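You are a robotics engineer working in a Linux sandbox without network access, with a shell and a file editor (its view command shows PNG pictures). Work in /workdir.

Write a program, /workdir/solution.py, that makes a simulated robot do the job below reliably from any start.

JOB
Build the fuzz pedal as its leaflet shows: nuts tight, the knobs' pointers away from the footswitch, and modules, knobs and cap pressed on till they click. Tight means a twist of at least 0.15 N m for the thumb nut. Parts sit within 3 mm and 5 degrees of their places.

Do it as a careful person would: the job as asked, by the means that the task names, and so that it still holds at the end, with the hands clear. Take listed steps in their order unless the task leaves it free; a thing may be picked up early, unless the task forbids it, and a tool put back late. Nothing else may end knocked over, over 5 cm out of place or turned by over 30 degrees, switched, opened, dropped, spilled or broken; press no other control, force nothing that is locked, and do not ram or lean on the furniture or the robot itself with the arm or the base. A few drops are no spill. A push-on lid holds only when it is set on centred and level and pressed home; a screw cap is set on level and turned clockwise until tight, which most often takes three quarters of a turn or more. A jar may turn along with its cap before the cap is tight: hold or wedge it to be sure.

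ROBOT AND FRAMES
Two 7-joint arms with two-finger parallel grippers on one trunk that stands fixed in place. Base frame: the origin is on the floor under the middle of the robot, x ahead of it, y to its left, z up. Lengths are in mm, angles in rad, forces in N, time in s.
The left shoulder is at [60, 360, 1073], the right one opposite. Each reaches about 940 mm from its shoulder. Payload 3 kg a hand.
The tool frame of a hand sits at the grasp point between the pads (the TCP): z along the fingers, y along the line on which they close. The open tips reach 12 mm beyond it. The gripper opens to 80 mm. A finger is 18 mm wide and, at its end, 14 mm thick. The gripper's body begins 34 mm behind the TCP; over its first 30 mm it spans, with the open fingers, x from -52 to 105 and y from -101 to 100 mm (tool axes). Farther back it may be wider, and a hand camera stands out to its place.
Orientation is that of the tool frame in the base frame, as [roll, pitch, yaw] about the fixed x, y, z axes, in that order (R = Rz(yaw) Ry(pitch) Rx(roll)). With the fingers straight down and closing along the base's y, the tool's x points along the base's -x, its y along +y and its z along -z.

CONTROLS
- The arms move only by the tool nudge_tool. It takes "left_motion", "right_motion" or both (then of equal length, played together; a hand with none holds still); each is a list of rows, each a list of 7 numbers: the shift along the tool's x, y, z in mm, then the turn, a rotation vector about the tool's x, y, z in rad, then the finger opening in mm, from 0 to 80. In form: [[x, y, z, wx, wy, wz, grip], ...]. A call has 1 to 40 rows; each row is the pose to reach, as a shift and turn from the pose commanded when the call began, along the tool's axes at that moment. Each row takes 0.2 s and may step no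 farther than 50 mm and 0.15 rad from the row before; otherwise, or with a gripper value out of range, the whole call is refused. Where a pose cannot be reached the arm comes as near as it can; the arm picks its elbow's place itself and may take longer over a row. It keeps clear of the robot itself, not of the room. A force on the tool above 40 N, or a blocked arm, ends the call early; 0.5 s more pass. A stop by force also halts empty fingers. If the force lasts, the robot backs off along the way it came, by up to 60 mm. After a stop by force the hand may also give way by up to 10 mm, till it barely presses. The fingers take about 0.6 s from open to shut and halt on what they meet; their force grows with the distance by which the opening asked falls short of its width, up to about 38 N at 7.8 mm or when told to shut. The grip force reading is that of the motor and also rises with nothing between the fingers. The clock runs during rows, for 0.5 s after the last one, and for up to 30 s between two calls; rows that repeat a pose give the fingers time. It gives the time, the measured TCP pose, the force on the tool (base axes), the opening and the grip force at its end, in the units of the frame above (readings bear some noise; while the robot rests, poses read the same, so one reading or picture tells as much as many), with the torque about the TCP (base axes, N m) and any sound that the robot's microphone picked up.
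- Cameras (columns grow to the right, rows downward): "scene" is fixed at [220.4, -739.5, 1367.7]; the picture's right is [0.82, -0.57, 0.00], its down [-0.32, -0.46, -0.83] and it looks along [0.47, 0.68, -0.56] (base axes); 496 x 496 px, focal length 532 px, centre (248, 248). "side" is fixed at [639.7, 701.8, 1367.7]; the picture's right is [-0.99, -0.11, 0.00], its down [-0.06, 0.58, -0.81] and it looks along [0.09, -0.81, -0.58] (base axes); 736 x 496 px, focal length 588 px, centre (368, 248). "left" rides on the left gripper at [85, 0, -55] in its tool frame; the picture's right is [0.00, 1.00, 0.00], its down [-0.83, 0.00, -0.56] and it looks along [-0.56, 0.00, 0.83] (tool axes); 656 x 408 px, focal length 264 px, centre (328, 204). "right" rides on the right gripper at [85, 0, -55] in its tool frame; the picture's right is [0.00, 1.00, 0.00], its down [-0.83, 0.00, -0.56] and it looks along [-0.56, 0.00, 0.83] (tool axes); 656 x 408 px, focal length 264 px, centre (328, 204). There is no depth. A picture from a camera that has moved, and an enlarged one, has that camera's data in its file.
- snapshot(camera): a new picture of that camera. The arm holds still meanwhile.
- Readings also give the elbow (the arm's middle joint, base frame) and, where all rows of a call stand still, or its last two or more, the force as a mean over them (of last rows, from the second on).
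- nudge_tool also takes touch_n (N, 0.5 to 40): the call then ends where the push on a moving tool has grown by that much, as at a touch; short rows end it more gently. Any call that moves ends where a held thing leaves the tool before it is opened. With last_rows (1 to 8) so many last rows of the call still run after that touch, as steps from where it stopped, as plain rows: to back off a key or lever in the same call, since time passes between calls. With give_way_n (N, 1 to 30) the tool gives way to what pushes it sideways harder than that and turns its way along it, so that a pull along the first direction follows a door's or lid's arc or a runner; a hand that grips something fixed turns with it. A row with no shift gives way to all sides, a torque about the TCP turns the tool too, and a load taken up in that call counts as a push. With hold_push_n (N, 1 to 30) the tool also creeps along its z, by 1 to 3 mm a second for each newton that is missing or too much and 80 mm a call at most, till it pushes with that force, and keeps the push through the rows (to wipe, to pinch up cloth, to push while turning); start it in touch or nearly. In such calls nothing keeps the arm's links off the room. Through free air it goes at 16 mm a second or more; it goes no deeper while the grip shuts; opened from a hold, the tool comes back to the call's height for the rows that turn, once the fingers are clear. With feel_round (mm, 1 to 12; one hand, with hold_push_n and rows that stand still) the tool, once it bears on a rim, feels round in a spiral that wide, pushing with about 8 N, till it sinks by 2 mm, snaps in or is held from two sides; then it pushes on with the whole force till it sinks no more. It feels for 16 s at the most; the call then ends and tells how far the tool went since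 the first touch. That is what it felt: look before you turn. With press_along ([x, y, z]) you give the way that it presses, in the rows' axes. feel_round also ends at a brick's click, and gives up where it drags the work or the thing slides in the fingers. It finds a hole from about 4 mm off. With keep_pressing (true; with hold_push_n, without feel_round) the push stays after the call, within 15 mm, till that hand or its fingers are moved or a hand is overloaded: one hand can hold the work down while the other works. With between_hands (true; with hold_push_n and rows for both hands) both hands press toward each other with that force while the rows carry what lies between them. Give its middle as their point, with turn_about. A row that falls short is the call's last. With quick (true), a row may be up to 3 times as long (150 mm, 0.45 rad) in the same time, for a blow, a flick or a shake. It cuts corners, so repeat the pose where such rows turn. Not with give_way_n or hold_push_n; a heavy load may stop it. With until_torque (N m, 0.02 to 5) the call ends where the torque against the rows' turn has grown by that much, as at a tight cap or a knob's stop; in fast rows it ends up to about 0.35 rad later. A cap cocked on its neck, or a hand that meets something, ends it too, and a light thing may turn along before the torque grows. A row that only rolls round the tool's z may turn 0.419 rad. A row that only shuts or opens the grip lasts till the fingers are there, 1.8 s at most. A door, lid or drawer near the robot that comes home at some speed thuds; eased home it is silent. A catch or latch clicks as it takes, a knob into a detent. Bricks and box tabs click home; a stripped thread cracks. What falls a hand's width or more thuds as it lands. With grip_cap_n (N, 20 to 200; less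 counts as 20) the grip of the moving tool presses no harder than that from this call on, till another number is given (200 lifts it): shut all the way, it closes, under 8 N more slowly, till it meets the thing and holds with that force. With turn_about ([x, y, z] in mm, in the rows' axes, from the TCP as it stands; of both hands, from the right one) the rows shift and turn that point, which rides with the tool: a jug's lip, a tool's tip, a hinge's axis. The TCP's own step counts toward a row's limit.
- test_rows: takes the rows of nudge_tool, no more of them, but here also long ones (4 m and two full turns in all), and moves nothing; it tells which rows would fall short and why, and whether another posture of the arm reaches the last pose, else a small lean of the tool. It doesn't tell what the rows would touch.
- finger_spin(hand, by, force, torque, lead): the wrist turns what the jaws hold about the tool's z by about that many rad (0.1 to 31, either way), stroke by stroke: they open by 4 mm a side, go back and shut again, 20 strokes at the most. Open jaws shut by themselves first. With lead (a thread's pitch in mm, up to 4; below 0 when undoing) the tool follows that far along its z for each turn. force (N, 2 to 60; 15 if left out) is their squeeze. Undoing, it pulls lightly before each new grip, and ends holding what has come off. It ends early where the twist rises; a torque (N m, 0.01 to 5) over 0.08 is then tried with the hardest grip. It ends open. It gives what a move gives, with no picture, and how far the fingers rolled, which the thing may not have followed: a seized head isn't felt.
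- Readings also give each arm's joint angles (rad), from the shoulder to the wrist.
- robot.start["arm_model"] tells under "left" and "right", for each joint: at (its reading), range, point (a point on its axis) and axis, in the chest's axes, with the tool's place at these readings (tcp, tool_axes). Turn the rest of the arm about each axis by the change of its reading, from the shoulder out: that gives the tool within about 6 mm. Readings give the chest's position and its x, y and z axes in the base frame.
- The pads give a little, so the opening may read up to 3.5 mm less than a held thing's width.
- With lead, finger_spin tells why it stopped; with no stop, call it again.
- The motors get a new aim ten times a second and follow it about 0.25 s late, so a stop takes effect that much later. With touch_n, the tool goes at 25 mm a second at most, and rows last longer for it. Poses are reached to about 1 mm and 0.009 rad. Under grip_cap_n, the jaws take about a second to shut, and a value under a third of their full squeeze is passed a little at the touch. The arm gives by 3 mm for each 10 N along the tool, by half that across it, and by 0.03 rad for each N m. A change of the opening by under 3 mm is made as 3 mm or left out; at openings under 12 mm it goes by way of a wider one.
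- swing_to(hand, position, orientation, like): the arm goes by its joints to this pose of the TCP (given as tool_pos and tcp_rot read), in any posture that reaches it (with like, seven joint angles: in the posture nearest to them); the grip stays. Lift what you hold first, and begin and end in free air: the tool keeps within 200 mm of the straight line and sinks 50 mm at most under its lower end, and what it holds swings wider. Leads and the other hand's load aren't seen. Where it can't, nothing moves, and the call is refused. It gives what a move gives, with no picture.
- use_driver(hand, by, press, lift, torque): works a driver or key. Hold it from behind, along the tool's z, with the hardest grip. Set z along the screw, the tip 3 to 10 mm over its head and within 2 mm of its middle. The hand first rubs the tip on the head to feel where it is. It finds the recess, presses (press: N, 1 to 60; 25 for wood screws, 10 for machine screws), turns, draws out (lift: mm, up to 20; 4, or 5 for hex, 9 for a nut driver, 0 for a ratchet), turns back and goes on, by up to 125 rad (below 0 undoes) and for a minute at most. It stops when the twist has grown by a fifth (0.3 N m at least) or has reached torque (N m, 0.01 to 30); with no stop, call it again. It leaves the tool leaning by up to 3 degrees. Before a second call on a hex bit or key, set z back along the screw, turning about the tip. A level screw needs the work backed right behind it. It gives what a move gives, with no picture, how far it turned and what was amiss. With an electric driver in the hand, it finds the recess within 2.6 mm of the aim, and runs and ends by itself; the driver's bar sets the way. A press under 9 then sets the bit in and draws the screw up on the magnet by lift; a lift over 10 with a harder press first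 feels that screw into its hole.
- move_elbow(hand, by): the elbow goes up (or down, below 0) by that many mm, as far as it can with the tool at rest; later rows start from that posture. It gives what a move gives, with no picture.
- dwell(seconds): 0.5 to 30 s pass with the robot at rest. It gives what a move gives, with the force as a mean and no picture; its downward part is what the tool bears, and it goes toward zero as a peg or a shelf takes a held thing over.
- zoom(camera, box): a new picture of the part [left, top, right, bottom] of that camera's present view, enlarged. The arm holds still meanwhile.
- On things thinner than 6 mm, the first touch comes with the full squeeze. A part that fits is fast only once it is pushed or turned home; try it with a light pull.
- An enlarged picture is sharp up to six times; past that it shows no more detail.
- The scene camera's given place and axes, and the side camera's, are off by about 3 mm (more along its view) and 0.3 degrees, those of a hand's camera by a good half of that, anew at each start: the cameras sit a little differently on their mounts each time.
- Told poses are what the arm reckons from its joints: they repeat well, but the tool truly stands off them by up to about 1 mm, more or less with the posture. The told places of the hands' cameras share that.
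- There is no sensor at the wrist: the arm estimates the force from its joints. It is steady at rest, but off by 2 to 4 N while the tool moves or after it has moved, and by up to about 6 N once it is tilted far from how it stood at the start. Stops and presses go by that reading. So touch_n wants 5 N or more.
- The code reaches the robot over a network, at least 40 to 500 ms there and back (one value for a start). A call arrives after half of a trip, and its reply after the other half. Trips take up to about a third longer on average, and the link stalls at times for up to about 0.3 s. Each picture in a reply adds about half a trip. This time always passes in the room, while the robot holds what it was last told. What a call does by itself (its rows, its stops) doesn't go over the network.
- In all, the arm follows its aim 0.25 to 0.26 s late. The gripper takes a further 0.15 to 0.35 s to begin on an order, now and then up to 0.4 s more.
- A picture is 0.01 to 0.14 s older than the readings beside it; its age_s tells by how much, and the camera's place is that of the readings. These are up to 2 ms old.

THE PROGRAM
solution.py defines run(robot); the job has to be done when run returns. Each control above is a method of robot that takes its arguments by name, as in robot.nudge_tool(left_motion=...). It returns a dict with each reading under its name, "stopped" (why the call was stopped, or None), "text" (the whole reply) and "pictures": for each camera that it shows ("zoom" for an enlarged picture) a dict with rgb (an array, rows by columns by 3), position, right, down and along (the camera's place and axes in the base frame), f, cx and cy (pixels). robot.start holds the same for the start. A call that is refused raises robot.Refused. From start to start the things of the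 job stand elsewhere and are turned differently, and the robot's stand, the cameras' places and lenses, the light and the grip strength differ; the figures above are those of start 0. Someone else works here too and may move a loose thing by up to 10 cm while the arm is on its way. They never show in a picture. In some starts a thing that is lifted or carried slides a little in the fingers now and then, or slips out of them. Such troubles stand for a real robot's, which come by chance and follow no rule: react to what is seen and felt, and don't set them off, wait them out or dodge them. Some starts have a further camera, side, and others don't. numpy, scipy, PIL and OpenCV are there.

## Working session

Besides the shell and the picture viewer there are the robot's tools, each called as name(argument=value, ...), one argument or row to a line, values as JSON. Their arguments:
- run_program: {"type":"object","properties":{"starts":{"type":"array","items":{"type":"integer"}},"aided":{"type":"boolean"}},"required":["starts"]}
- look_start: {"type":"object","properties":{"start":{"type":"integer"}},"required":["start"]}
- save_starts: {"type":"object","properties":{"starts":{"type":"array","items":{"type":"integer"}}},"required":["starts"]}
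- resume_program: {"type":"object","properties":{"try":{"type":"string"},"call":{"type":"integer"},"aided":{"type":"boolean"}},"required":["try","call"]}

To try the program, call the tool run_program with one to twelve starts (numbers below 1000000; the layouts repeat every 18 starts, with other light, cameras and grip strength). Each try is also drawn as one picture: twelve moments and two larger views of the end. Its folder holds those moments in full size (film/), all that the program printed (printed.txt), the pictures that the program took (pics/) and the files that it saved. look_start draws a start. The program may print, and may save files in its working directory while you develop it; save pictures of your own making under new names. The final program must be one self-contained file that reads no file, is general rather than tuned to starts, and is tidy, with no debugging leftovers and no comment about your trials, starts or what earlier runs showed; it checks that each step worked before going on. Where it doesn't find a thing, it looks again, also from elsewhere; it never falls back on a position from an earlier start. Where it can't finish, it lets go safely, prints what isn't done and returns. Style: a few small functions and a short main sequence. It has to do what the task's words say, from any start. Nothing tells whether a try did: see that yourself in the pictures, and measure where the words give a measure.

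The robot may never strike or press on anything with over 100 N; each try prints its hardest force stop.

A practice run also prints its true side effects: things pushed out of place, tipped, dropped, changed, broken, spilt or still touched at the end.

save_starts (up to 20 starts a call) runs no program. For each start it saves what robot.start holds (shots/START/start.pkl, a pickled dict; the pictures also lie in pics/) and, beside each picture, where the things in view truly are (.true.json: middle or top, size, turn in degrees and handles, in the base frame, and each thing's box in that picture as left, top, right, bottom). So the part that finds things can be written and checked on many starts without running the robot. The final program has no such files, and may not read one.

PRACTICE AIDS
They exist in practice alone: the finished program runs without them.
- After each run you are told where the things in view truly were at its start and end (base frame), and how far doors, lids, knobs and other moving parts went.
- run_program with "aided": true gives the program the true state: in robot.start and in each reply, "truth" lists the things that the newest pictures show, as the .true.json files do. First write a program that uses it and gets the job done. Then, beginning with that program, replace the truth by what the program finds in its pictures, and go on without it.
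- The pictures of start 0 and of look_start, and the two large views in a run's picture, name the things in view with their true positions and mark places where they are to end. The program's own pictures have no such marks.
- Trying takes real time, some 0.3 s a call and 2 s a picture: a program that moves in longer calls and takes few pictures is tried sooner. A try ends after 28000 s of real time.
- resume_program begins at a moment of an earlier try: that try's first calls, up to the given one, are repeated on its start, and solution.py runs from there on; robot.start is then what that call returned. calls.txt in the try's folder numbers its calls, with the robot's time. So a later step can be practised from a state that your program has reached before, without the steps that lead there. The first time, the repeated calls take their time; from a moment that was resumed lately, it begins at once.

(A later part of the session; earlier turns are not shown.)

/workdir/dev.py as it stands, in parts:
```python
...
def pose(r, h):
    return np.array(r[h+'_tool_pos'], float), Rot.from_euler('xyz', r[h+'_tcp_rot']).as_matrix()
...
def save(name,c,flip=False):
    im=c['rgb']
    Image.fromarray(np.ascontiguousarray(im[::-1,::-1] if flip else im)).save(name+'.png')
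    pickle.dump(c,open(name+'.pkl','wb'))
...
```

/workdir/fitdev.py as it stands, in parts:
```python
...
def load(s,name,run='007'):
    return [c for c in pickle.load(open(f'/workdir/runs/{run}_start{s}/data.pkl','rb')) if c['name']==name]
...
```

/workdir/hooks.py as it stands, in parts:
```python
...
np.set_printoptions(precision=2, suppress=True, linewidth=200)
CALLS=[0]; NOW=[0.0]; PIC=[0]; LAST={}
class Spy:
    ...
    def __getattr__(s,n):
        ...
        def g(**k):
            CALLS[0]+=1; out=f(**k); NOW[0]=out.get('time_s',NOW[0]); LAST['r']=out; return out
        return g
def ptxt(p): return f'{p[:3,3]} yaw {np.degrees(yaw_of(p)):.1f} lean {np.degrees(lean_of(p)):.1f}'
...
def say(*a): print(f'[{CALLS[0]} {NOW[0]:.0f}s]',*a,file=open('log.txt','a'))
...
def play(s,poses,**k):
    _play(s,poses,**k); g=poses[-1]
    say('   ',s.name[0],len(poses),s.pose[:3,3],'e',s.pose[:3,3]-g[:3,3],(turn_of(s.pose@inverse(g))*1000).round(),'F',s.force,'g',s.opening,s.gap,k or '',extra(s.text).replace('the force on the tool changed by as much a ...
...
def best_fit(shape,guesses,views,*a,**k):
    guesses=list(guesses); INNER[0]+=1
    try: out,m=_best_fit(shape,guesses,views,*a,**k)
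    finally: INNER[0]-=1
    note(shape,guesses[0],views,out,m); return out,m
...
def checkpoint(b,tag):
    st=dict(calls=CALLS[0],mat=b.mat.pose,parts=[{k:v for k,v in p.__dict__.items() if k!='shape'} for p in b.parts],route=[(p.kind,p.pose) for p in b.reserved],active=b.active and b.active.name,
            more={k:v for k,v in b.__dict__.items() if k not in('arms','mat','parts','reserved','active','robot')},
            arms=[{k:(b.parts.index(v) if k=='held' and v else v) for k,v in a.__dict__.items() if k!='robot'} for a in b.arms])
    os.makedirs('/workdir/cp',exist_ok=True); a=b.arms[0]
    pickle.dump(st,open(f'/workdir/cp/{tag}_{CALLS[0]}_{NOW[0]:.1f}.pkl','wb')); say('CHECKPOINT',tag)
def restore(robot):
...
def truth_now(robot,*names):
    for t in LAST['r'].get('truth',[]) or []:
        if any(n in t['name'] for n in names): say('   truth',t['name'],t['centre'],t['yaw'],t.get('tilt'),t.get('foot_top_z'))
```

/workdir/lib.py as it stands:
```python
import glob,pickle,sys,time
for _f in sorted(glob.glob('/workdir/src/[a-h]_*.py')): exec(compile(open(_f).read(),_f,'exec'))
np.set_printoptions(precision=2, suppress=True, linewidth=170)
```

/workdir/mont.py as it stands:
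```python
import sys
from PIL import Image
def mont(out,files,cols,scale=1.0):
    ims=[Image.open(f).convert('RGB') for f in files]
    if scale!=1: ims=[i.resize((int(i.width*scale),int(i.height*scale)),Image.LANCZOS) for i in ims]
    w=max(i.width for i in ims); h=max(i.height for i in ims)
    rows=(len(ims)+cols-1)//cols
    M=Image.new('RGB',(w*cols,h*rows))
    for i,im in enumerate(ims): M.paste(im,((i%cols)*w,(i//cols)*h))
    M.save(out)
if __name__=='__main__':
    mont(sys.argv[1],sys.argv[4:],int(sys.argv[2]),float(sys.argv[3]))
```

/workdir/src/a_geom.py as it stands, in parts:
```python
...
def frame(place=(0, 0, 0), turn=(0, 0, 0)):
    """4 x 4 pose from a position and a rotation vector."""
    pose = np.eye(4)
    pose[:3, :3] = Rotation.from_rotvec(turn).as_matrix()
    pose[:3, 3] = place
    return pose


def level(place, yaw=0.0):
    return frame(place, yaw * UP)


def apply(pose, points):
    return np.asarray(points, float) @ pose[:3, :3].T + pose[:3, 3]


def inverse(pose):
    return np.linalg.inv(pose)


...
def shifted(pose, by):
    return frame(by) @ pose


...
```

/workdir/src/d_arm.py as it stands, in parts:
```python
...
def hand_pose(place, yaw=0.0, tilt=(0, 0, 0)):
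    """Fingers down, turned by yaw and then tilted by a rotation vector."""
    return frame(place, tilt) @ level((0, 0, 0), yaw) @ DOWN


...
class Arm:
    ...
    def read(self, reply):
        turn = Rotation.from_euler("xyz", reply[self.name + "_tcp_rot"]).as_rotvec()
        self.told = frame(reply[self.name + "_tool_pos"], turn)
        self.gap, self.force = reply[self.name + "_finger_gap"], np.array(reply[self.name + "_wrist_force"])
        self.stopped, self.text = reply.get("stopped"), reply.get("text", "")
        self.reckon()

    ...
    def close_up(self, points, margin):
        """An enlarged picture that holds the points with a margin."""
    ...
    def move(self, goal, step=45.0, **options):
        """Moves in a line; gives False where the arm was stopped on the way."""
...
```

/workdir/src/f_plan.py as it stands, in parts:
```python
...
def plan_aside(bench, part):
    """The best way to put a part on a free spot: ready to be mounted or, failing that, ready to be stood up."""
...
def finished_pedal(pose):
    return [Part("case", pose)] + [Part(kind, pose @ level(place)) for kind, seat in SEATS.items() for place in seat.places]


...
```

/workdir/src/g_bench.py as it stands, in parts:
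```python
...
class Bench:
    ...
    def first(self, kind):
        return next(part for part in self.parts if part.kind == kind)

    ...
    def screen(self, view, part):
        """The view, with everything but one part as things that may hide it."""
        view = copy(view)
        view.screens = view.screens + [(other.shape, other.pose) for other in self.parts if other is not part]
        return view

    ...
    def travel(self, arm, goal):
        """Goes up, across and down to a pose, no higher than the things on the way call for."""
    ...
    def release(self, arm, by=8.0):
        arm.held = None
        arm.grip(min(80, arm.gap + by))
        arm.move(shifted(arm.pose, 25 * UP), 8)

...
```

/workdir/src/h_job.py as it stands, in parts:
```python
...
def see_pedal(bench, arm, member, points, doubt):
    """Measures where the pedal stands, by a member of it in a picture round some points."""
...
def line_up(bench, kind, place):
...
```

View /workdir/v/m.jpg

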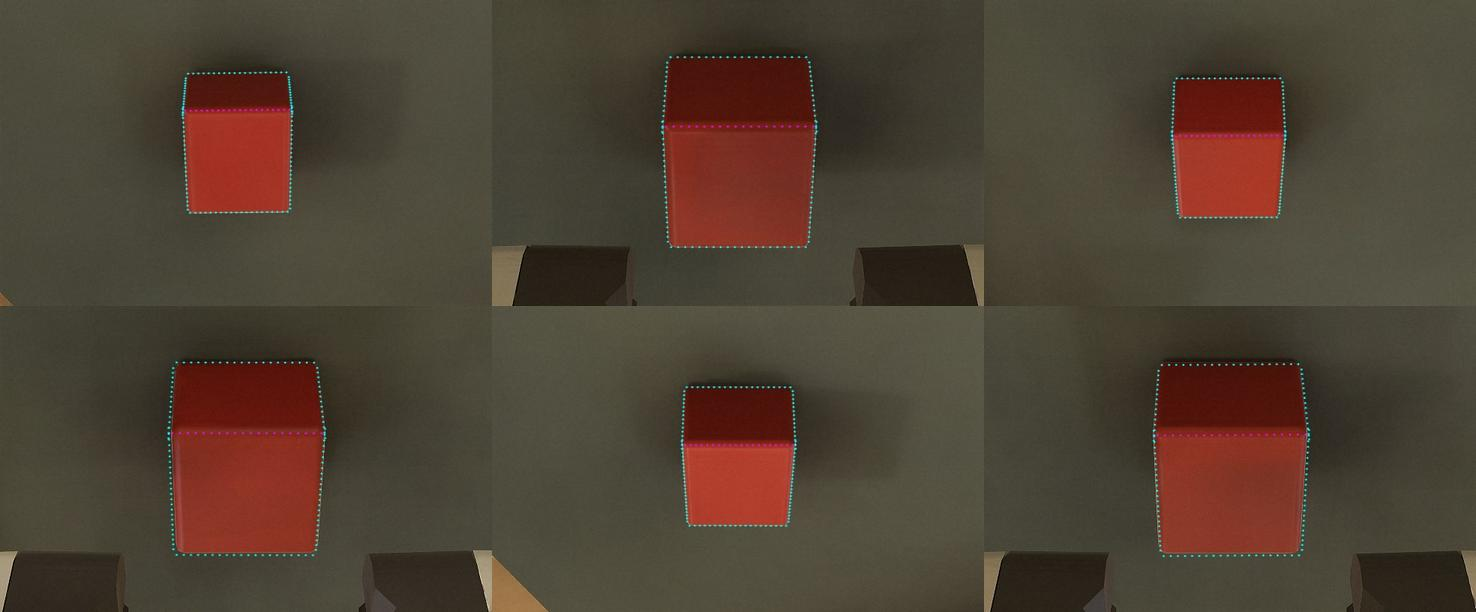

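```bash
cd /workdir; rm -rf runs/017_start2/o runs/017_start2/pics; python - <<'E'
s=open('/workdir/hooks.py').read()
s=s.replace("CALLS[0]+=1; out=f(**k)","CALLS[0]+=1; MADE[0]+=1\n            if MADE[0]>LIMIT[0]: raise SystemExit('call limit')\n            out=f(**k)")
s=s.replace("CALLS=[0];","CALLS=[0]; MADE=[0]; LIMIT=[150];")
open('/workdir/hooks.py','w').write(s)
E
cat > solution.py <<'E'
exec(open('/workdir/lib.py').read()); exec(open('/workdir/hooks.py').read())
def settle(b,arm,part,owner,by):
    b.release(arm,by); arm.go(shifted(arm.pose,20*UP)); part.mounted=True
    see_pedal(b,arm,owner,apply(owner.pose,owner.shape.corners),1.5); v=b.screen(arm.close_up(apply(part.pose,part.shape.corners),8),part)
    part.pose,m=best_fit(part.shape,[shifted(part.pose,w) for w in AROUND],[v],[2,2,2,.02,.02,.05]); say('REL',ptxt(inverse(owner.pose)@part.pose))
    truth_now(0,'module'); checkpoint(b,part.kind)
def run(robot):
    global stand_ups
    robot=Spy(robot); b=restore(robot); L,R=b.arms; LIMIT[0]=110
    b.first('battery').pose=b.first('case').pose@level(SEATS['battery'][1][0]); b.reserved=finished_pedal(b.first('case').pose)
    y=b.first('yellow'); say('T',LAST)
    _su=stand_ups
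    def stand_ups(b,p,r): return (q for q in _su(b,p,r) if abs(p.pose[2,2])>.9 or q.goal[2,2]*p.pose[:3,2]@(-.53,-.85,0)>0)
    red=b.first('red')
    for yaw in (58,-122):
        L.opening=60; b.travel(L,hand_pose(red.middle+30*UP,np.radians(yaw)+np.pi)); Image.fromarray(L.close_up(apply(red.pose,red.shape.corners),3).rgb).save(f'end{yaw}.png'); say('CAM',(L.pose@L.mount)[:3,3]-red.middle)
    say([t for t in LAST['r'].get('truth',[]) if 'red' in t['name']])
    say(plan_aside(b,red).goal)
    for kind in ('red',):
        arm,part,owner,hand=line_up(b,kind,SEATS[kind][1][0]); checkpoint(b,kind+'over'); truth_now(0,'module')
        arm.move(hand(-1),.5,touch_n=6); say('LEFT',arm.pose[:3,3]-hand(0)[:3,3]); say(arm.text)
        for i in range(9):
            arm.slack=frame(); arm.play([arm.pose@frame((0,0,1))]*2); say('LEFT',arm.pose[:3,3]-hand(0)[:3,3])
            if 'click' in arm.text or arm.force[2]>28: break
        say(arm.text,list(LAST['r'])); arm.slack=frame(); arm.play([arm.pose@frame((0,0,-0.25*arm.force[2]))]*2)
        settle(b,arm,part,owner,4)
E
```

```text
(no output)
```

resume_program(
  try="015_start2",
  call=124,
  aided=true,
)

```text
start 2: the program ran to its end; ended at 325 s after 71 calls; force stops 0; side effects: none; picture: runs/018_start2/film.png
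truly, at the start (base frame, mm): nine volt battery middle [641.0, 305.0, 757.0], turned 154.0 degrees; circuit board middle [788.0, 346.0, 770.0], turned 110.0 degrees; pedal lid middle [823.0, -259.0, 767.0], turned -90.0 degrees; red clipping module middle [635.0, 156.0, 754.0], turned -32.0 degrees; yellow clipping module middle [751.0, 203.0, 754.0], turned 68.0 degrees; thumb nut middle [684.0, -250.0, 754.0], turned 94.0 degrees; thumb nut middle [620.0, -59.0, 754.0], turned 123.0 degrees; pedal knob middle [610.0, -124.0, 756.0], turned -173.0 degrees; pedal knob middle [719.0, -140.0, 756.0], turned 162.0 degrees; pedal knob middle [734.0, -379.0, 756.0], turned -146.0 degrees; footswitch cap middle [612.0, -351.0, 754.0], turned -56.0 degrees; pedal board middle [753.0, -14.0, 748.0], turned -90.0 degrees; pedal case middle [808.0, -14.0, 776.0], turned -90.0 degrees
truly, at the end (base frame, mm): nine volt battery middle [661.0, 41.0, 763.0], turned -91.0 degrees; circuit board middle [693.0, 2.0, 782.0], turned -90.0 degrees; pedal lid middle [823.0, -259.0, 767.0], turned -90.0 degrees; red clipping module middle [708.0, 23.0, 771.0], turned 90.0 degrees; yellow clipping module middle [751.0, 203.0, 754.0], turned 68.0 degrees; thumb nut middle [684.0, -250.0, 754.0], turned 94.0 degrees; thumb nut middle [601.0, -84.0, 754.0], turned 101.0 degrees; pedal knob middle [610.0, -124.0, 756.0], turned -173.0 degrees; pedal knob middle [719.0, -140.0, 756.0], turned 162.0 degrees; pedal knob middle [734.0, -379.0, 756.0], turned -146.0 degrees; footswitch cap middle [612.0, -351.0, 754.0], turned -56.0 degrees; pedal case middle [691.0, 3.0, 776.0], turned -90.0 degrees; pedal board middle [753.0, -14.0, 748.0], turned -90.0 degrees; pedal leaflet middle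 [1084.0, 33.0, 873.0], turned -96.0 degrees
```

```bash
cd /workdir; grep -v "e \[.*F \[" runs/018_start2/log.txt | cut -c1-400 | head -20; echo ...; sed -n '/redover/,$p' runs/018_start2/log.txt | cut -c1-300;  python mont.py v/m.jpg 2 1 runs/018_start2/end*.png
```

```text
[124 207s] RESTORED /workdir/cp/board_124_205.9.pkl
[124 207s] T {}
[126 210s] CAM [ 41.77  71.39 121.89]
[129 217s] CAM [-44.4  -71.34  84.49]
[129 217s] [{'name': 'red clipping module', 'centre': [635.0, 156.0, 754.0], 'size': [16.0, 12.0, 19.0], 'yaw': -32.0, 'tilt': 90, 'foot_top_z': [748.0, 760.0]}]
[129 217s] [[  0.     0.34   0.94 625.61]
 [  0.01   0.94  -0.34 153.27]
 [ -1.     0.01   0.   754.52]
 [  0.     0.     0.     1.  ]]
[131 220s]   fit red 1 m 1.00 [630.1  148.37 752.55] yaw 58.1 lean 90.0 d [ 0.69  0.55 -1.91] [ 0.04  0.03 -1.99]
[134 224s]   fit red 2 m 1.00 [630.16 148.37 752.46] yaw 58.1 lean 89.8 d [ 0.06 -0.01 -0.06] [ 0.2  -0.06 -0.01]
[146 244s]   fit red 1 m 1.00 [643.7  147.77 752.64] yaw 159.7 lean 90.1 d [ 1.42 -0.9  -1.84] [ 0.02 -0.12 -5.19]
[149 248s]   fit red 2 m 0.85 [644.22 147.59 752.18] yaw 159.8 lean 90.6 d [ 0.52 -0.19 -0.54] [-0.15 -0.43  0.03]
[164 282s]   fit red 1 m 1.00 [632.22 150.92 746.54] yaw 159.6 lean 0.1 d [ 0.77 -0.22 -1.87] [ 0.03  0.04 -5.37]
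[167 286s]   fit red 2 m 1.00 [632.05 150.96 746.85] yaw 159.6 lean 0.1 d [-0.15  0.04  0.31] [ 0.04  0.06 -0.02]
[171 291s]   fit red 1 m 1.00 [632.05 150.62 746.66] yaw 159.6 lean 0.4 d [ 0.33  0.02 -0.77] [ 0.18  0.46 -0.12]
[174 295s]   fit red 1 m 1.00 [705.86  23.28 810.35] yaw 179.9 lean 3.1 d [ 0.14  0.08 -0.05] [-0.03  2.67  0.  ]
[175 295s]   fit board 1 m 0.78 [690.4    3.13 758.9 ] yaw -0.1 lean 0.0 d [-0.52  0.67  0.22] [ 0.02 -0.02  0.01]
[178 301s]   fit board 1 m 0.87 [690.13   3.11 758.58] yaw -0.1 lean 0.0 d [-0.26 -0.04 -0.32] [ 0.03  0.   -0.09]
[179 303s] CHECKPOINT redover
...
[179 303s] CHECKPOINT redover
[179 303s]    truth red clipping module [707.0, 23.0, 779.0] 90.0 3 [769.0, 789.0]
[179 303s]    truth yellow clipping module [751.0, 203.0, 754.0] 68.0 90 [748.0, 760.0]
[180 308s]     l 18 [705.27  23.63 781.89] e [ 0.14 -0.21  1.72] [ 2. -1. -5.] F [-0.1  0.5  3.6] g 0.0 15.0 {'touch_n': 6} 
[180 308s] LEFT [ 0.14 -0.21  0.72]
[180 308s] time_s: 307.6
left_tool_pos: [705.8, 23.6, 782.6]
left_tcp_rot: [3.138, 0.056, 3.136]
left_wrist_force: [-0.1, 0.5, 3.6]
left_mean force: [-0.21, 0.52, 3.56]
left_ft_torque: [0.22, -0.2, -0.12]
left_finger_gap: 15.0
left_grip_force: 48.8
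left_joint angles: [0.035, 1.042, 0.595, 1.401, -0.723, 0.867, 0.846]
left_elbow: [366.0, 303.0, 1173.0]
right_tool_pos: [541.1, -429.2, 999.4]
right_tcp_rot: [-3.142, 0.002, -1.941]
right_wrist_force: [-0.6, 0.3, -0.2]
right_mean force: [-0.66, 0.35, -0.22]
right_ft_torque: [-0.03, -0.31, 0.03]
right_finger_gap: 79.9
right_grip_force: 0.0
right_joint angles: [0.314, -0.101, -0.456, 2.374, -0.056, 0.859, -1.302]
right_elbow: [111.0, -382.0, 1395.0]
left joints allow a turn about the tool's z of: [4.538, -1.92]
chest position: [0.1, 0.1, 1073.1]
chest axes: [[1.0, 0.0, 0.0001], [0.0, 1.0, 0.0], [-0.0001, 0.0, 1.0]]
[181 309s]     l 2 [705.37  23.93 781.69] e [0.04 0.3  0.8 ] [-2.  0. -0.] F [-0.3  0.   5.3] g 0.0 15.0  
[181 309s] LEFT [0.24 0.09 0.52]
[182 310s]     l 2 [705.67  23.63 781.69] e [ 0.24 -0.3   1.  ] [ 2. -0.  0.] F [-1.3  1.1  6.1] g 0.0 15.0  
[182 310s] LEFT [ 0.54 -0.21  0.52]
[183 311s]     l 2 [705.67  23.63 781.59] e [-0.06 -0.    0.9 ] [-2.  0. -0.] F [-1.6  0.4  7.4] g 0.0 15.0  
[183 311s] LEFT [ 0.54 -0.21  0.42]
[184 312s]     l 2 [705.67  23.63 781.39] e [-0.06  0.    0.8 ] [-0. -2.  0.] F [-2.2  0.6  9.1] g 0.0 15.0  
[184 312s] LEFT [ 0.54 -0.21  0.22]
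[185 313s]     l 2 [705.77  23.53 781.29] e [ 0.04 -0.1   0.9 ] [-0.  0.  0.] F [-3.1  1.3 11. ] g 0.0 15.0  
[185 313s] LEFT [ 0.64 -0.31  0.12]
[186 314s]     l 2 [705.77  23.43 781.19] e [-0.06 -0.1   0.9 ] [-0.  0.  0.] F [-3.9  1.7 13. ] g 0.0 15.0  
[186 314s] LEFT [ 0.64 -0.41  0.02]
[187 315s]     l 2 [705.87  23.33 781.09] e [ 0.04 -0.1   0.9 ] [-0.  0.  0.] F [-4.7  2.  14.5] g 0.0 15.0  
[187 315s] LEFT [ 0.74 -0.51 -0.08]
[188 316s]     l 2 [706.17  23.53 779.99] e [ 0.24  0.2  -0.1 ] [0. 4. 1.] F [-4.9  2.6 15.2] g 0.0 15.0  heard: snap
[188 316s] LEFT [ 1.04 -0.31 -1.18]
[189 317s]     l 2 [706.27  23.43 779.89] e [ 0.05 -0.1   0.9 ] [ 0. -0. -0.] F [-5.7  2.5 16.8] g 0.0 15.0  
[189 317s] LEFT [ 1.14 -0.41 -1.28]
[189 317s] time_s: 317.2
left_tool_pos: [706.8, 23.4, 780.6]
left_tcp_rot: [3.14, 0.054, 3.137]
left_wrist_force: [-5.7, 2.5, 16.8]
left_ft_torque: [0.28, -0.03, -0.13]
left_finger_gap: 15.0
left_grip_force: 49.2
left_joint angles: [0.037, 1.049, 0.593, 1.395, -0.719, 0.866, 0.841]
left_elbow: [366.0, 303.0, 1170.9]
right_tool_pos: [540.7, -429.2, 999.7]
right_tcp_rot: [-3.142, 0.002, -1.941]
right_wrist_force: [-0.5, 0.2, -0.1]
right_ft_torque: [-0.02, -0.29, 0.02]
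right_finger_gap: 79.9
right_grip_force: 0.1
right_joint angles: [0.314, -0.101, -0.456, 2.374, -0.056, 0.859, -1.302]
right_elbow: [111.0, -382.0, 1395.0]
left joints allow a turn about the tool's z of: [4.538, -1.92]
chest position: [-0.3, 0.1, 1073.1]
chest axes: [[1.0, 0.0, 0.0005], [0.0, 1.0, 0.0], [-0.0005, 0.0, 1.0]] ['stopped', 'text', 'time_s', 'left_tool_pos', 'left_tcp_rot', 'left_wrist_force', 'left_ft_torque', 'left_finger_gap', 'left_grip_force', 'left_joint angles', 'left_elbow', 'right_tool_pos', 'right_tcp_rot', 'right_wrist_force',
[190 318s]     l 2 [706.37  23.43 780.09] e [ 0.33  0.   -3.99] [ 0. -0. -0.] F [0.2 0.6 9.5] g 0.0 15.0  
[191 320s]     l 2 [706.27  23.43 779.49] e [-0.1  0.  -0.6] [ 2.  2. -1.] F [-0.1  0.6  1. ] g 19.0 19.0  
[192 322s]     l 6 [705.27  24.23 799.29] e [-1.   0.8 -5.2] [-0.  0. -0.] F [0.7 0.4 0.9] g 19.0 19.0  
[193 323s]     l 3 [705.47  24.13 819.49] e [ 0.2 -0.1  0.2] [-0.  0. -0.] F [0.6 1.  0.3] g 19.0 19.0  
[194 323s]   fit board 1 m 0.77 [691.45   2.41 758.7 ] yaw -0.3 lean 0.0 d [ 1.3  -0.71  0.13] [ 0.02 -0.03 -0.17]
[195 323s]   fit red 1 m 1.00 [707.66  23.56 760.42] yaw -180.0 lean 0.7 d [-1.09  0.56  0.97] [0.69 0.23 0.59]
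[195 323s] REL [16.1  21.24  1.7 ] yaw -179.6 lean 0.7
[195 323s]    truth red clipping module [708.0, 23.0, 771.0] 90.0 0 [762.0, 781.0]
[195 323s]    truth yellow clipping module [751.0, 203.0, 754.0] 68.0 90 [748.0, 760.0]
[195 323s] CHECKPOINT red
```

View /workdir/v/m.jpg

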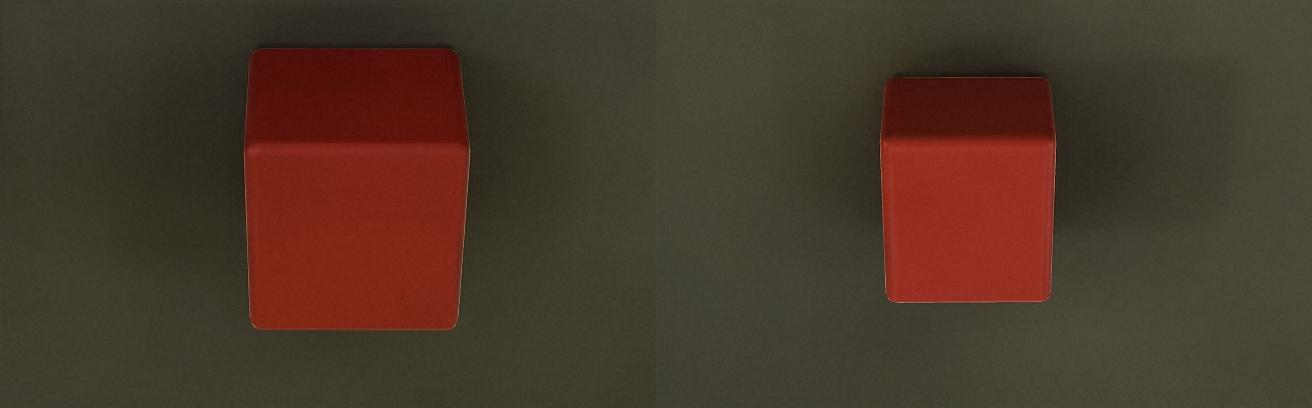

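```bash
cd /workdir; ls v | head -80; python - <<'E'
import json,glob,numpy as np
for n in range(18):
    T={}
    for f in glob.glob(f'/workdir/shots/{n}/pics/000_*.true.json'):
        d=json.load(open(f)); d=d if isinstance(d,list) else d.get('things',d)
        for t in d:
            if 'module' in t['name']: T[t['name'][:3]]=(t.get('centre') or t.get('middle'),t.get('yaw'),t.get('tilt'))
    print(n,T)
E
```

```text
a.png
b.png
found0.pkl
found1.pkl
found10.pkl
found11.pkl
found12.pkl
found13.pkl
found14.pkl
found15.pkl
found16.pkl
found17.pkl
found2.pkl
found3.pkl
found4.pkl
found5.pkl
found6.pkl
found7.pkl
found8.pkl
found9.pkl
m.jpg
m2.jpg
m_left_0.png
m_left_1.png
m_left_2.png
m_right_0.png
m_right_1.png
m_right_2.png
m_scene_0.png
m_scene_1.png
m_scene_2.png
m_side_0.png
m_side_1.png
m_side_2.png
t0.png
t1.png
t2.png
t3.png
t4.png
t5.png
0 {'red': ([639.0, 119.0, 754.0], -80.0, 90), 'yel': ([719.0, -164.0, 754.0], 115.0, 90)}
1 {'red': ([606.0, 246.0, 754.0], -172.0, 90), 'yel': ([699.0, -183.0, 754.0], -77.0, 90)}
2 {'red': ([635.0, 156.0, 754.0], -32.0, 90), 'yel': ([751.0, 203.0, 754.0], 68.0, 90)}
3 {'red': ([630.0, 139.0, 754.0], 81.0, 90), 'yel': ([727.0, 262.0, 754.0], 64.0, 90)}
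4 {'red': ([643.0, -52.0, 754.0], 169.0, 90), 'yel': ([658.0, -134.0, 754.0], -37.0, 90)}
5 {'red': ([603.0, 215.0, 754.0], 91.0, 90), 'yel': ([664.0, -39.0, 754.0], -38.0, 90)}
6 {'red': ([665.0, -45.0, 754.0], -180.0, 90), 'yel': ([606.0, 158.0, 754.0], -155.0, 90)}
7 {'red': ([873.0, 230.0, 754.0], 71.0, 90), 'yel': ([678.0, -2.0, 754.0], 53.0, 90)}
8 {'red': ([630.0, 33.0, 754.0], -73.0, 90), 'yel': ([696.0, 33.0, 754.0], -115.0, 90)}
9 {'red': ([854.0, 97.0, 754.0], 66.0, 90), 'yel': ([635.0, -108.0, 754.0], -20.0, 90)}
10 {'red': ([646.0, -99.0, 754.0], 158.0, 90), 'yel': ([649.0, -154.0, 754.0], 2.0, 90)}
11 {'red': ([637.0, 33.0, 754.0], -66.0, 90), 'yel': ([745.0, 267.0, 754.0], -160.0, 90)}
12 {'red': ([641.0, 67.0, 754.0], -20.0, 90), 'yel': ([615.0, 184.0, 754.0], 107.0, 90)}
13 {'red': ([607.0, 19.0, 754.0], -17.0, 90), 'yel': ([615.0, -87.0, 754.0], 73.0, 90)}
14 {'red': ([604.0, 61.0, 754.0], 155.0, 90), 'yel': ([632.0, 177.0, 754.0], -30.0, 90)}
15 {'red': ([770.0, 303.0, 754.0], 140.0, 90), 'yel': ([859.0, 249.0, 754.0], -8.0, 90)}
16 {'red': ([612.0, 152.0, 754.0], -91.0, 90), 'yel': ([848.0, 96.0, 754.0], -90.0, 90)}
17 {'red': ([613.0, 263.0, 754.0], 47.0, 90), 'yel': ([607.0, -93.0, 754.0], -15.0, 90)}
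```

```bash
cd /workdir && ls && wc -l src/*.py && cat src/a_geom.py src/b_parts.py
```

```text
__pycache__
collect.py
cp
dev.py
dims.pkl
dims.py
dims2.py
fing.pkl
fing.py
fing2.py
fitdev.py
hooks.py
lib.py
mont.py
o1.txt
o2.txt
pics
runs
shots
solution.py
src
start0
t_cal.py
t_knob.py
t_mot.py
t_plan.py
t_survey.py
tri.py
v
  173 src/a_geom.py
  140 src/b_parts.py
  154 src/c_view.py
  176 src/d_arm.py
   80 src/e_find.py
  171 src/f_plan.py
  142 src/g_bench.py
   51 src/h_job.py
 1087 total
from collections import namedtuple
from copy import copy
from itertools import product

import cv2
import numpy as np
from scipy import ndimage
from scipy.spatial.transform import Rotation

UP = np.array([0.0, 0.0, 1.0])


# ---------------------------------------------------------------- poses

def unit(v):
    return v / (np.linalg.norm(v, axis=-1, keepdims=True) + 1e-12)


def frame(place=(0, 0, 0), turn=(0, 0, 0)):
    """4 x 4 pose from a position and a rotation vector."""
    pose = np.eye(4)
    pose[:3, :3] = Rotation.from_rotvec(turn).as_matrix()
    pose[:3, 3] = place
    return pose


def level(place, yaw=0.0):
    return frame(place, yaw * UP)


def apply(pose, points):
    return np.asarray(points, float) @ pose[:3, :3].T + pose[:3, 3]


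def inverse(pose):
    return np.linalg.inv(pose)


def turn_of(pose):
    return Rotation.from_matrix(pose[:3, :3]).as_rotvec()


def yaw_of(pose):
    return np.arctan2(pose[1, 0] - pose[0, 1], pose[0, 0] + pose[1, 1])


def lean_of(pose):
    return np.arccos(np.clip(pose[2, 2], -1, 1))


def shifted(pose, by):
    return frame(by) @ pose


def turned(pose, turn):
    """The pose turned about its own origin by a rotation vector in base axes."""
    result = frame(turn=turn) @ pose
    result[:3, 3] = pose[:3, 3]
    return result


# ---------------------------------------------------------------- shapes

class Solid:
    """Convex body between two rings of corners, with points sampled along its edges."""

    def __init__(self, low, high, colour, rounding=0.0, smooth=False, flat=0):
        low, high = np.array(low, float), np.array(high, float)
        self.low, self.high, self.colour, self.flat = low, high, colour, flat
        self.corners = np.vstack([low, high])
        ahead = np.roll(np.arange(len(low)), -1)
        sides = unit(np.cross(low[ahead] - low, high - low))
        self.normals = np.vstack([sides, UP, -UP])
        self.reach = (self.normals @ self.corners.T).max(axis=1)
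        step = np.clip(np.ptp(self.corners, axis=0).max() / 24, 0.8, 3.0)
        self.edges = []
        for i, j in enumerate(ahead):
            if flat:
                self.sample(high[i], high[j], flat * UP, flat * UP, 0.0, True, step)
                continue
            self.sample(high[i], high[j], sides[i], UP, rounding, True, step)
            self.sample(low[i], low[j], sides[i], -UP, rounding, True, step)
            self.sample(low[j], high[j], sides[i], sides[j], rounding * (not smooth), not smooth, step)

    def sample(self, start, end, face, other, rounding, crease, step):
        length = np.linalg.norm(end - start)
        count = max(1, round(length / step))
        inset = rounding * (face + other) / (1 + face @ other)
        for share in (np.arange(count) + 0.5) / count:
            point = start + share * (end - start) - inset
            self.edges.append([*point, *(end - start) / length, *face, *other, rounding, crease, length / count])

    def filling(self, step):
        """Points spread through the body."""
        limits = zip(self.corners.min(axis=0), self.corners.max(axis=0))
        axes = [np.linspace(low, high, int(np.ceil((high - low) / step)) + 1) for low, high in limits]
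        points = np.stack(np.meshgrid(*axes), axis=-1).reshape(-1, 3)
        return np.vstack([self.corners, points[(points @ self.normals.T < self.reach + 0.01).all(axis=1)]])

    def blocks(self, points, eye):
        """Which of the points this body hides from the eye."""
        room = self.reach - 0.1 - points @ self.normals.T
        rate = (eye - points) @ self.normals.T
        share = room / np.where(np.abs(rate) < 1e-9, 1e-9, rate)
        enter = np.where(rate < 0, share, 0).max(axis=1)
        return np.maximum(enter, 0) < np.where(rate >= 0, share, 1).min(axis=1)


def box(x, y, z, colour, rounding=0.0, flat=0):
    """Box between the limits x, y and z; flat makes it a mere marking that faces up (1) or down (-1)."""
    (x0, x1), (y0, y1) = sorted(x), sorted(y)
    ring = [(x0, y0), (x1, y0), (x1, y1), (x0, y1)]
    return Solid([(*c, z[0]) for c in ring], [(*c, z[1]) for c in ring], colour, rounding, flat=flat)


def rod(x, y, radius, z, colour, rounding=0.0, sides=24, top=None, flat=0):
    """Upright cylinder or, with another radius at its top, a cone."""
    angles = (np.arange(sides) + 0.5) * 2 * np.pi / sides
    rings = [[(x + r * np.cos(a), y + r * np.sin(a), height) for a in angles]
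             for r, height in ((radius, z[0]), (top or radius, z[1]))]
    return Solid(*rings, colour, rounding, smooth=sides > 12, flat=flat)


def hole(x, y, radius, z, facing=1):
    return rod(x, y, radius, (z - 0.01, z), None, flat=facing)


class Shape:
    """A rigid thing made of solids."""

    def __init__(self, solids):
        self.solids = solids
        self.bodies = [solid for solid in solids if not solid.flat]
        self.edges = np.vstack([solid.edges for solid in solids])
        self.owner = np.concatenate([[i] * len(solid.edges) for i, solid in enumerate(solids)])
        self.rank = np.arange(len(self.edges)) * 0.618034 % 1
        self.corners = np.vstack([solid.corners for solid in solids])
        self.middle = (self.corners.min(axis=0) + self.corners.max(axis=0)) / 2
        self.radius = np.linalg.norm(self.corners - self.middle, axis=1).max()
        self.filling = np.vstack([solid.filling(np.clip(self.radius / 12, 3, 20)) for solid in self.bodies])
        self.patches = [(solid.colour, 0.7 * corner + 0.3 * solid.corners.mean(axis=0)) for solid in solids
                        if solid.colour for corner in solid.corners[::len(solid.corners) // 8]]

    def nears(self, points, margin):
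        """Whether any of the points lies within a margin of the shape."""
        return any((points @ solid.normals.T < solid.reach + margin).all(axis=1).any() for solid in self.bodies)

    def hides(self, pose, points, eye):
        back = inverse(pose)
        points, eye = apply(back, points), apply(back, eye)
        hidden = np.zeros(len(points), bool)
        near = np.linalg.norm(np.cross(unit(points - eye), self.middle - eye), axis=1) < self.radius
        for solid in self.bodies if near.any() else ():
            hidden[near] |= solid.blocks(points[near], eye)
        return hidden

    def contours(self, pose, eye, gap):
        """Edge points seen from the eye, about gap apart, with their directions and sharpness."""
        eye = apply(inverse(pose), eye)
        point, along, face, other = (self.edges[:, i:i + 3] for i in (0, 3, 6, 9))
        rounding, crease = self.edges[:, 12:13], self.edges[:, 13] > 0
        view = unit(eye - point)
        facing = [(side * view).sum(axis=1) > 0 for side in (face, other)]
        outline = facing[0] != facing[1]
        across = unit(np.cross(along, view))
        across *= np.sign((across * (face + other)).sum(axis=1, keepdims=True))
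        point = point + rounding * np.where(outline[:, None], across, unit(face + other))
        index = np.flatnonzero((outline | (facing[0] & crease)) & (self.rank * gap < self.edges[:, 14]))
        for i, solid in enumerate(self.solids):
            if not solid.flat:
                index = index[~solid.blocks(point[index], eye) | (self.owner[index] == i)]
        sharp = outline | (rounding[:, 0] == 0)
        return apply(pose, point[index]), along[index] @ pose[:3, :3].T, sharp[index]


# ---------------------------------------------------------------- the kit
# Every part has its origin in the middle of its underside, z up. In the pedal, x runs from
# the footswitch to the knobs and y to the left.

STUDS = [(2.0, 60.5), (2.0, -60.5)]
SHAFTS = [(40.0, 42.0), (40.0, 0.0), (40.0, -42.0)]
SWITCH = (-37.0, 0.0)
SOCKETS = {"red": (16.0, 21.0), "yellow": (16.0, -21.0)}


def case_solids():
    solids = [box((-58, 58), (-70, 70), (0.5, 6), "orange"), rod(*SWITCH, 4, (6, 12), None)]
    for side in (-1, 1):
        solids += [box((-60, 60), (side * 69.3, side * 72.5), (0, 39), "orange", 0.8),
                   box((side * 56.8, side * 60), (-72.5, 72.5), (0, 39), "orange", 0.8),
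                   rod(16, side * 44, 4, (6, 12), None), rod(16, side * 44, 1.5, (12, 19), None),
                   rod(48, side * 44, 4, (6, 12), None),
                   box((-29.7 + side * 24.5, -29.7 + side * 26.5), (22, 54), (6, 14), None)]
        solids += [box((x, x + 10), (38 + side * 14, 38 + side * 16), (6, 14), None) for x in (-54.2, -15.2)]
    for stud in STUDS:
        solids += [rod(*stud, 6, (6, 39), None), rod(*stud, 2.55, (39, 54.4), None),
                   rod(*stud, 2.55, (54.4, 55.9), None, top=1.55)]
    return solids


def board_solids():
    solids = [box((4.1, 53.8), (-51.8, 51.8), (0, 1.8), "green"), box((-50.8, 4.1), (-13.9, 13.9), (0, 1.8), "green"),
              box((-46, -28), (-9, 9), (1.8, 21.3), "blue", 0.5), rod(*SWITCH, 6, (21.3, 33.6), None),
              rod(*SWITCH, 3.5, (33.6, 42), None), rod(*SWITCH, 3.5, (42, 44), None, top=2.7),
              hole(16, 44, 2.2, 1.8), hole(16, -44, 2.2, 1.8)]
    for shaft in SHAFTS:
        solids += [rod(*shaft, 8.1, (1.8, 12.8), None), rod(*shaft, 3.85, (12.8, 32.3), None),
                   rod(*shaft, 2.85, (32.3, 42), None), rod(*shaft, 2.85, (42, 44), None, top=2.25)]
    for colour, (x, y) in SOCKETS.items():
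        for side in (-1, 1):
            solids += [box((x + side * 6.3, x + side * 8.4), (y - 10.45, y + 10.45), (1.8, 6.7), colour),
                       box((x - 6.3, x + 6.3), (y + side * 8.35, y + side * 10.45), (1.8, 6.7), colour)]
    return solids


def lid_solids():
    return [box((-60, 60), (-72.5, 72.5), (0, 3), "orange"), box((-3, 7), (-20, 20), (3, 21.5), None, 1.5),
            hole(*SWITCH, 7.25, 3), *(hole(*shaft, 5.2, 3) for shaft in SHAFTS),
            *(hole(*stud, 2.95, 3) for stud in STUDS)]


def mat_solids():
    rests = [((70, 126), 205), ((-4, 126), 232), ((-4, 126), 248), ((70, 126), 275), ((19, 119), -215), ((19, 119), -275)]
    return [box((-172.5, 172.5), (-367.5, 367.5), (-8, 0), "grey")] + [box(x, (y - 4, y + 4), (0, 8), None) for x, y in rests]


SHAPES = {
    "mat": Shape(mat_solids()),
    "case": Shape(case_solids()),
    "board": Shape(board_solids()),
    "lid": Shape(lid_solids()),
    "battery": Shape([box((-24, 8), (-13.2, 13.2), (0, 17.1), "blue", 1.4),
                      box((8, 21.4), (-13.2, 13.2), (0, 17.1), "pale", 1.4)]),
    "red": Shape([box((-6.05, 6.05), (-8, 8), (0, 19), "red", 1.2)]),
    "yellow": Shape([box((-6.05, 6.05), (-8, 8), (0, 19), "yellow", 1.2)]),
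    "nut": Shape([rod(0, 0, 12.55, (4, 13), "yellow", sides=12), rod(0, 0, 5, (0, 4), None), hole(0, 0, 2.8, 13)]),
    "knob": Shape([rod(0, 0, 9.4, (0, 16.5), "dark", 1.1),
                   box((0.9, 8.9), (-0.85, 0.85), (16.5, 16.6), "pale", flat=1), hole(0, 0, 3.1, 0, -1)]),
    "cap": Shape([rod(0, 0, 12.05, (0, 13.2), "pale", 1.0)]),
}
# For each part, in the leaflet's order: what it sits on, its places in the pedal, and how far
# over a place it begins to engage.
Seat = namedtuple("Seat", "owner places entry")
SEATS = {"battery": Seat("case", [(-29.75, 38, 6)], 8),
         "board": Seat("case", [(0, 0, 12)], 7),
         "red": Seat("board", [(*SOCKETS["red"], 13.8)], 5),
         "yellow": Seat("board", [(*SOCKETS["yellow"], 13.8)], 5),
         "lid": Seat("case", [(0, 0, 39)], 17),
         "nut": Seat("case", [(*stud, 42) for stud in STUDS], 14),
         "knob": Seat("board", [(*shaft, 45) for shaft in SHAFTS], 11),
         "cap": Seat("board", [(*SWITCH, 48)], 8)}
KIT = ["case", "lid", "board", "battery", "red", "yellow", "nut", "nut", "cap", "knob", "knob", "knob"]
MAIN_COLOUR = {"case": "orange", "lid": "orange", "board": "green", "battery": "blue", "red": "red",
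               "yellow": "yellow", "nut": "yellow", "cap": "pale", "knob": "dark"}


def spins(count, repeats=1):
    """Turns about z, evenly spread over the share of a circle after which a part looks the same."""
    return [level((0, 0, 0), 2 * np.pi * i / count / repeats) for i in range(count)]


UPRIGHT, LYING, EDGEWAYS = frame(), frame(turn=(0, np.pi / 2, 0)), frame(turn=(np.pi / 2, 0, 0))
MODULE_RESTS = [spin @ rest for spin in spins(12, 2) for rest in (LYING, UPRIGHT, EDGEWAYS)]
RESTS = {"case": spins(90), "lid": spins(90), "board": spins(72), "battery": spins(48),
         "red": MODULE_RESTS, "yellow": MODULE_RESTS, "nut": spins(2, 12), "cap": spins(1),
         "knob": spins(24) + [spin @ LYING @ roll for spin in spins(24) for roll in spins(3)]}


def resting(shape, turn, place):
    """The pose of a shape that is turned so, with its middle over the place and its lowest point on it."""
    corners = apply(turn, shape.corners)
    return shifted(turn, place - np.r_[apply(turn, shape.middle)[:2], corners[:, 2].min()])


class Part:
    def __init__(self, kind, pose):
        self.kind, self.shape, self.pose, self.mounted = kind, SHAPES[kind], pose, False

    @property
    def middle(self):
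        return apply(self.pose, self.shape.middle)


class Relief:
    """The height of whatever stands on the table, on a grid of 2 mm, with a slope for the leaflet behind the mat."""

    def __init__(self, mat, parts):
        behind = np.arange(350, 1150, 2) - mat.pose[0, 3] - 230
        self.heights = np.tile(mat.pose[2, 3] - 8 + 2 * behind.clip(0), (800, 1)).astype(np.float32)
        bodies = [apply(part.pose, solid.corners) for part in [mat, *parts] for solid in part.shape.bodies]
        for corners in sorted(bodies, key=lambda corners: corners[:, 2].max()):
            cv2.fillConvexPoly(self.heights, cv2.convexHull(self.cells(corners)), corners[:, 2].max())
        self.grown = {}

    @staticmethod
    def cells(points):
        return np.clip(np.round((points[..., :2] - (350, -800)) / 2), 0, (399, 799)).astype(np.int32)

    def under(self, points, margin=0):
        """The greatest height within the margin around each point."""
        if margin not in self.grown:
            disc = cv2.getStructuringElement(cv2.MORPH_ELLIPSE, (margin | 1, margin | 1))
            self.grown[margin] = cv2.dilate(self.heights, disc)
        cells = self.cells(points)
        return self.grown[margin][cells[..., 1], cells[..., 0]]

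    def clearance(self, points, margin):
        return (points[..., 2] - self.under(points, margin)).min(axis=-1)

    def settle(self, part):
        """The pose of a resting part, with the small error in its seen height taken out."""
        gap = self.clearance(apply(part.pose, part.shape.filling), 0)
        return shifted(part.pose, -np.clip(gap, -2.5, 2.5) * UP)
```

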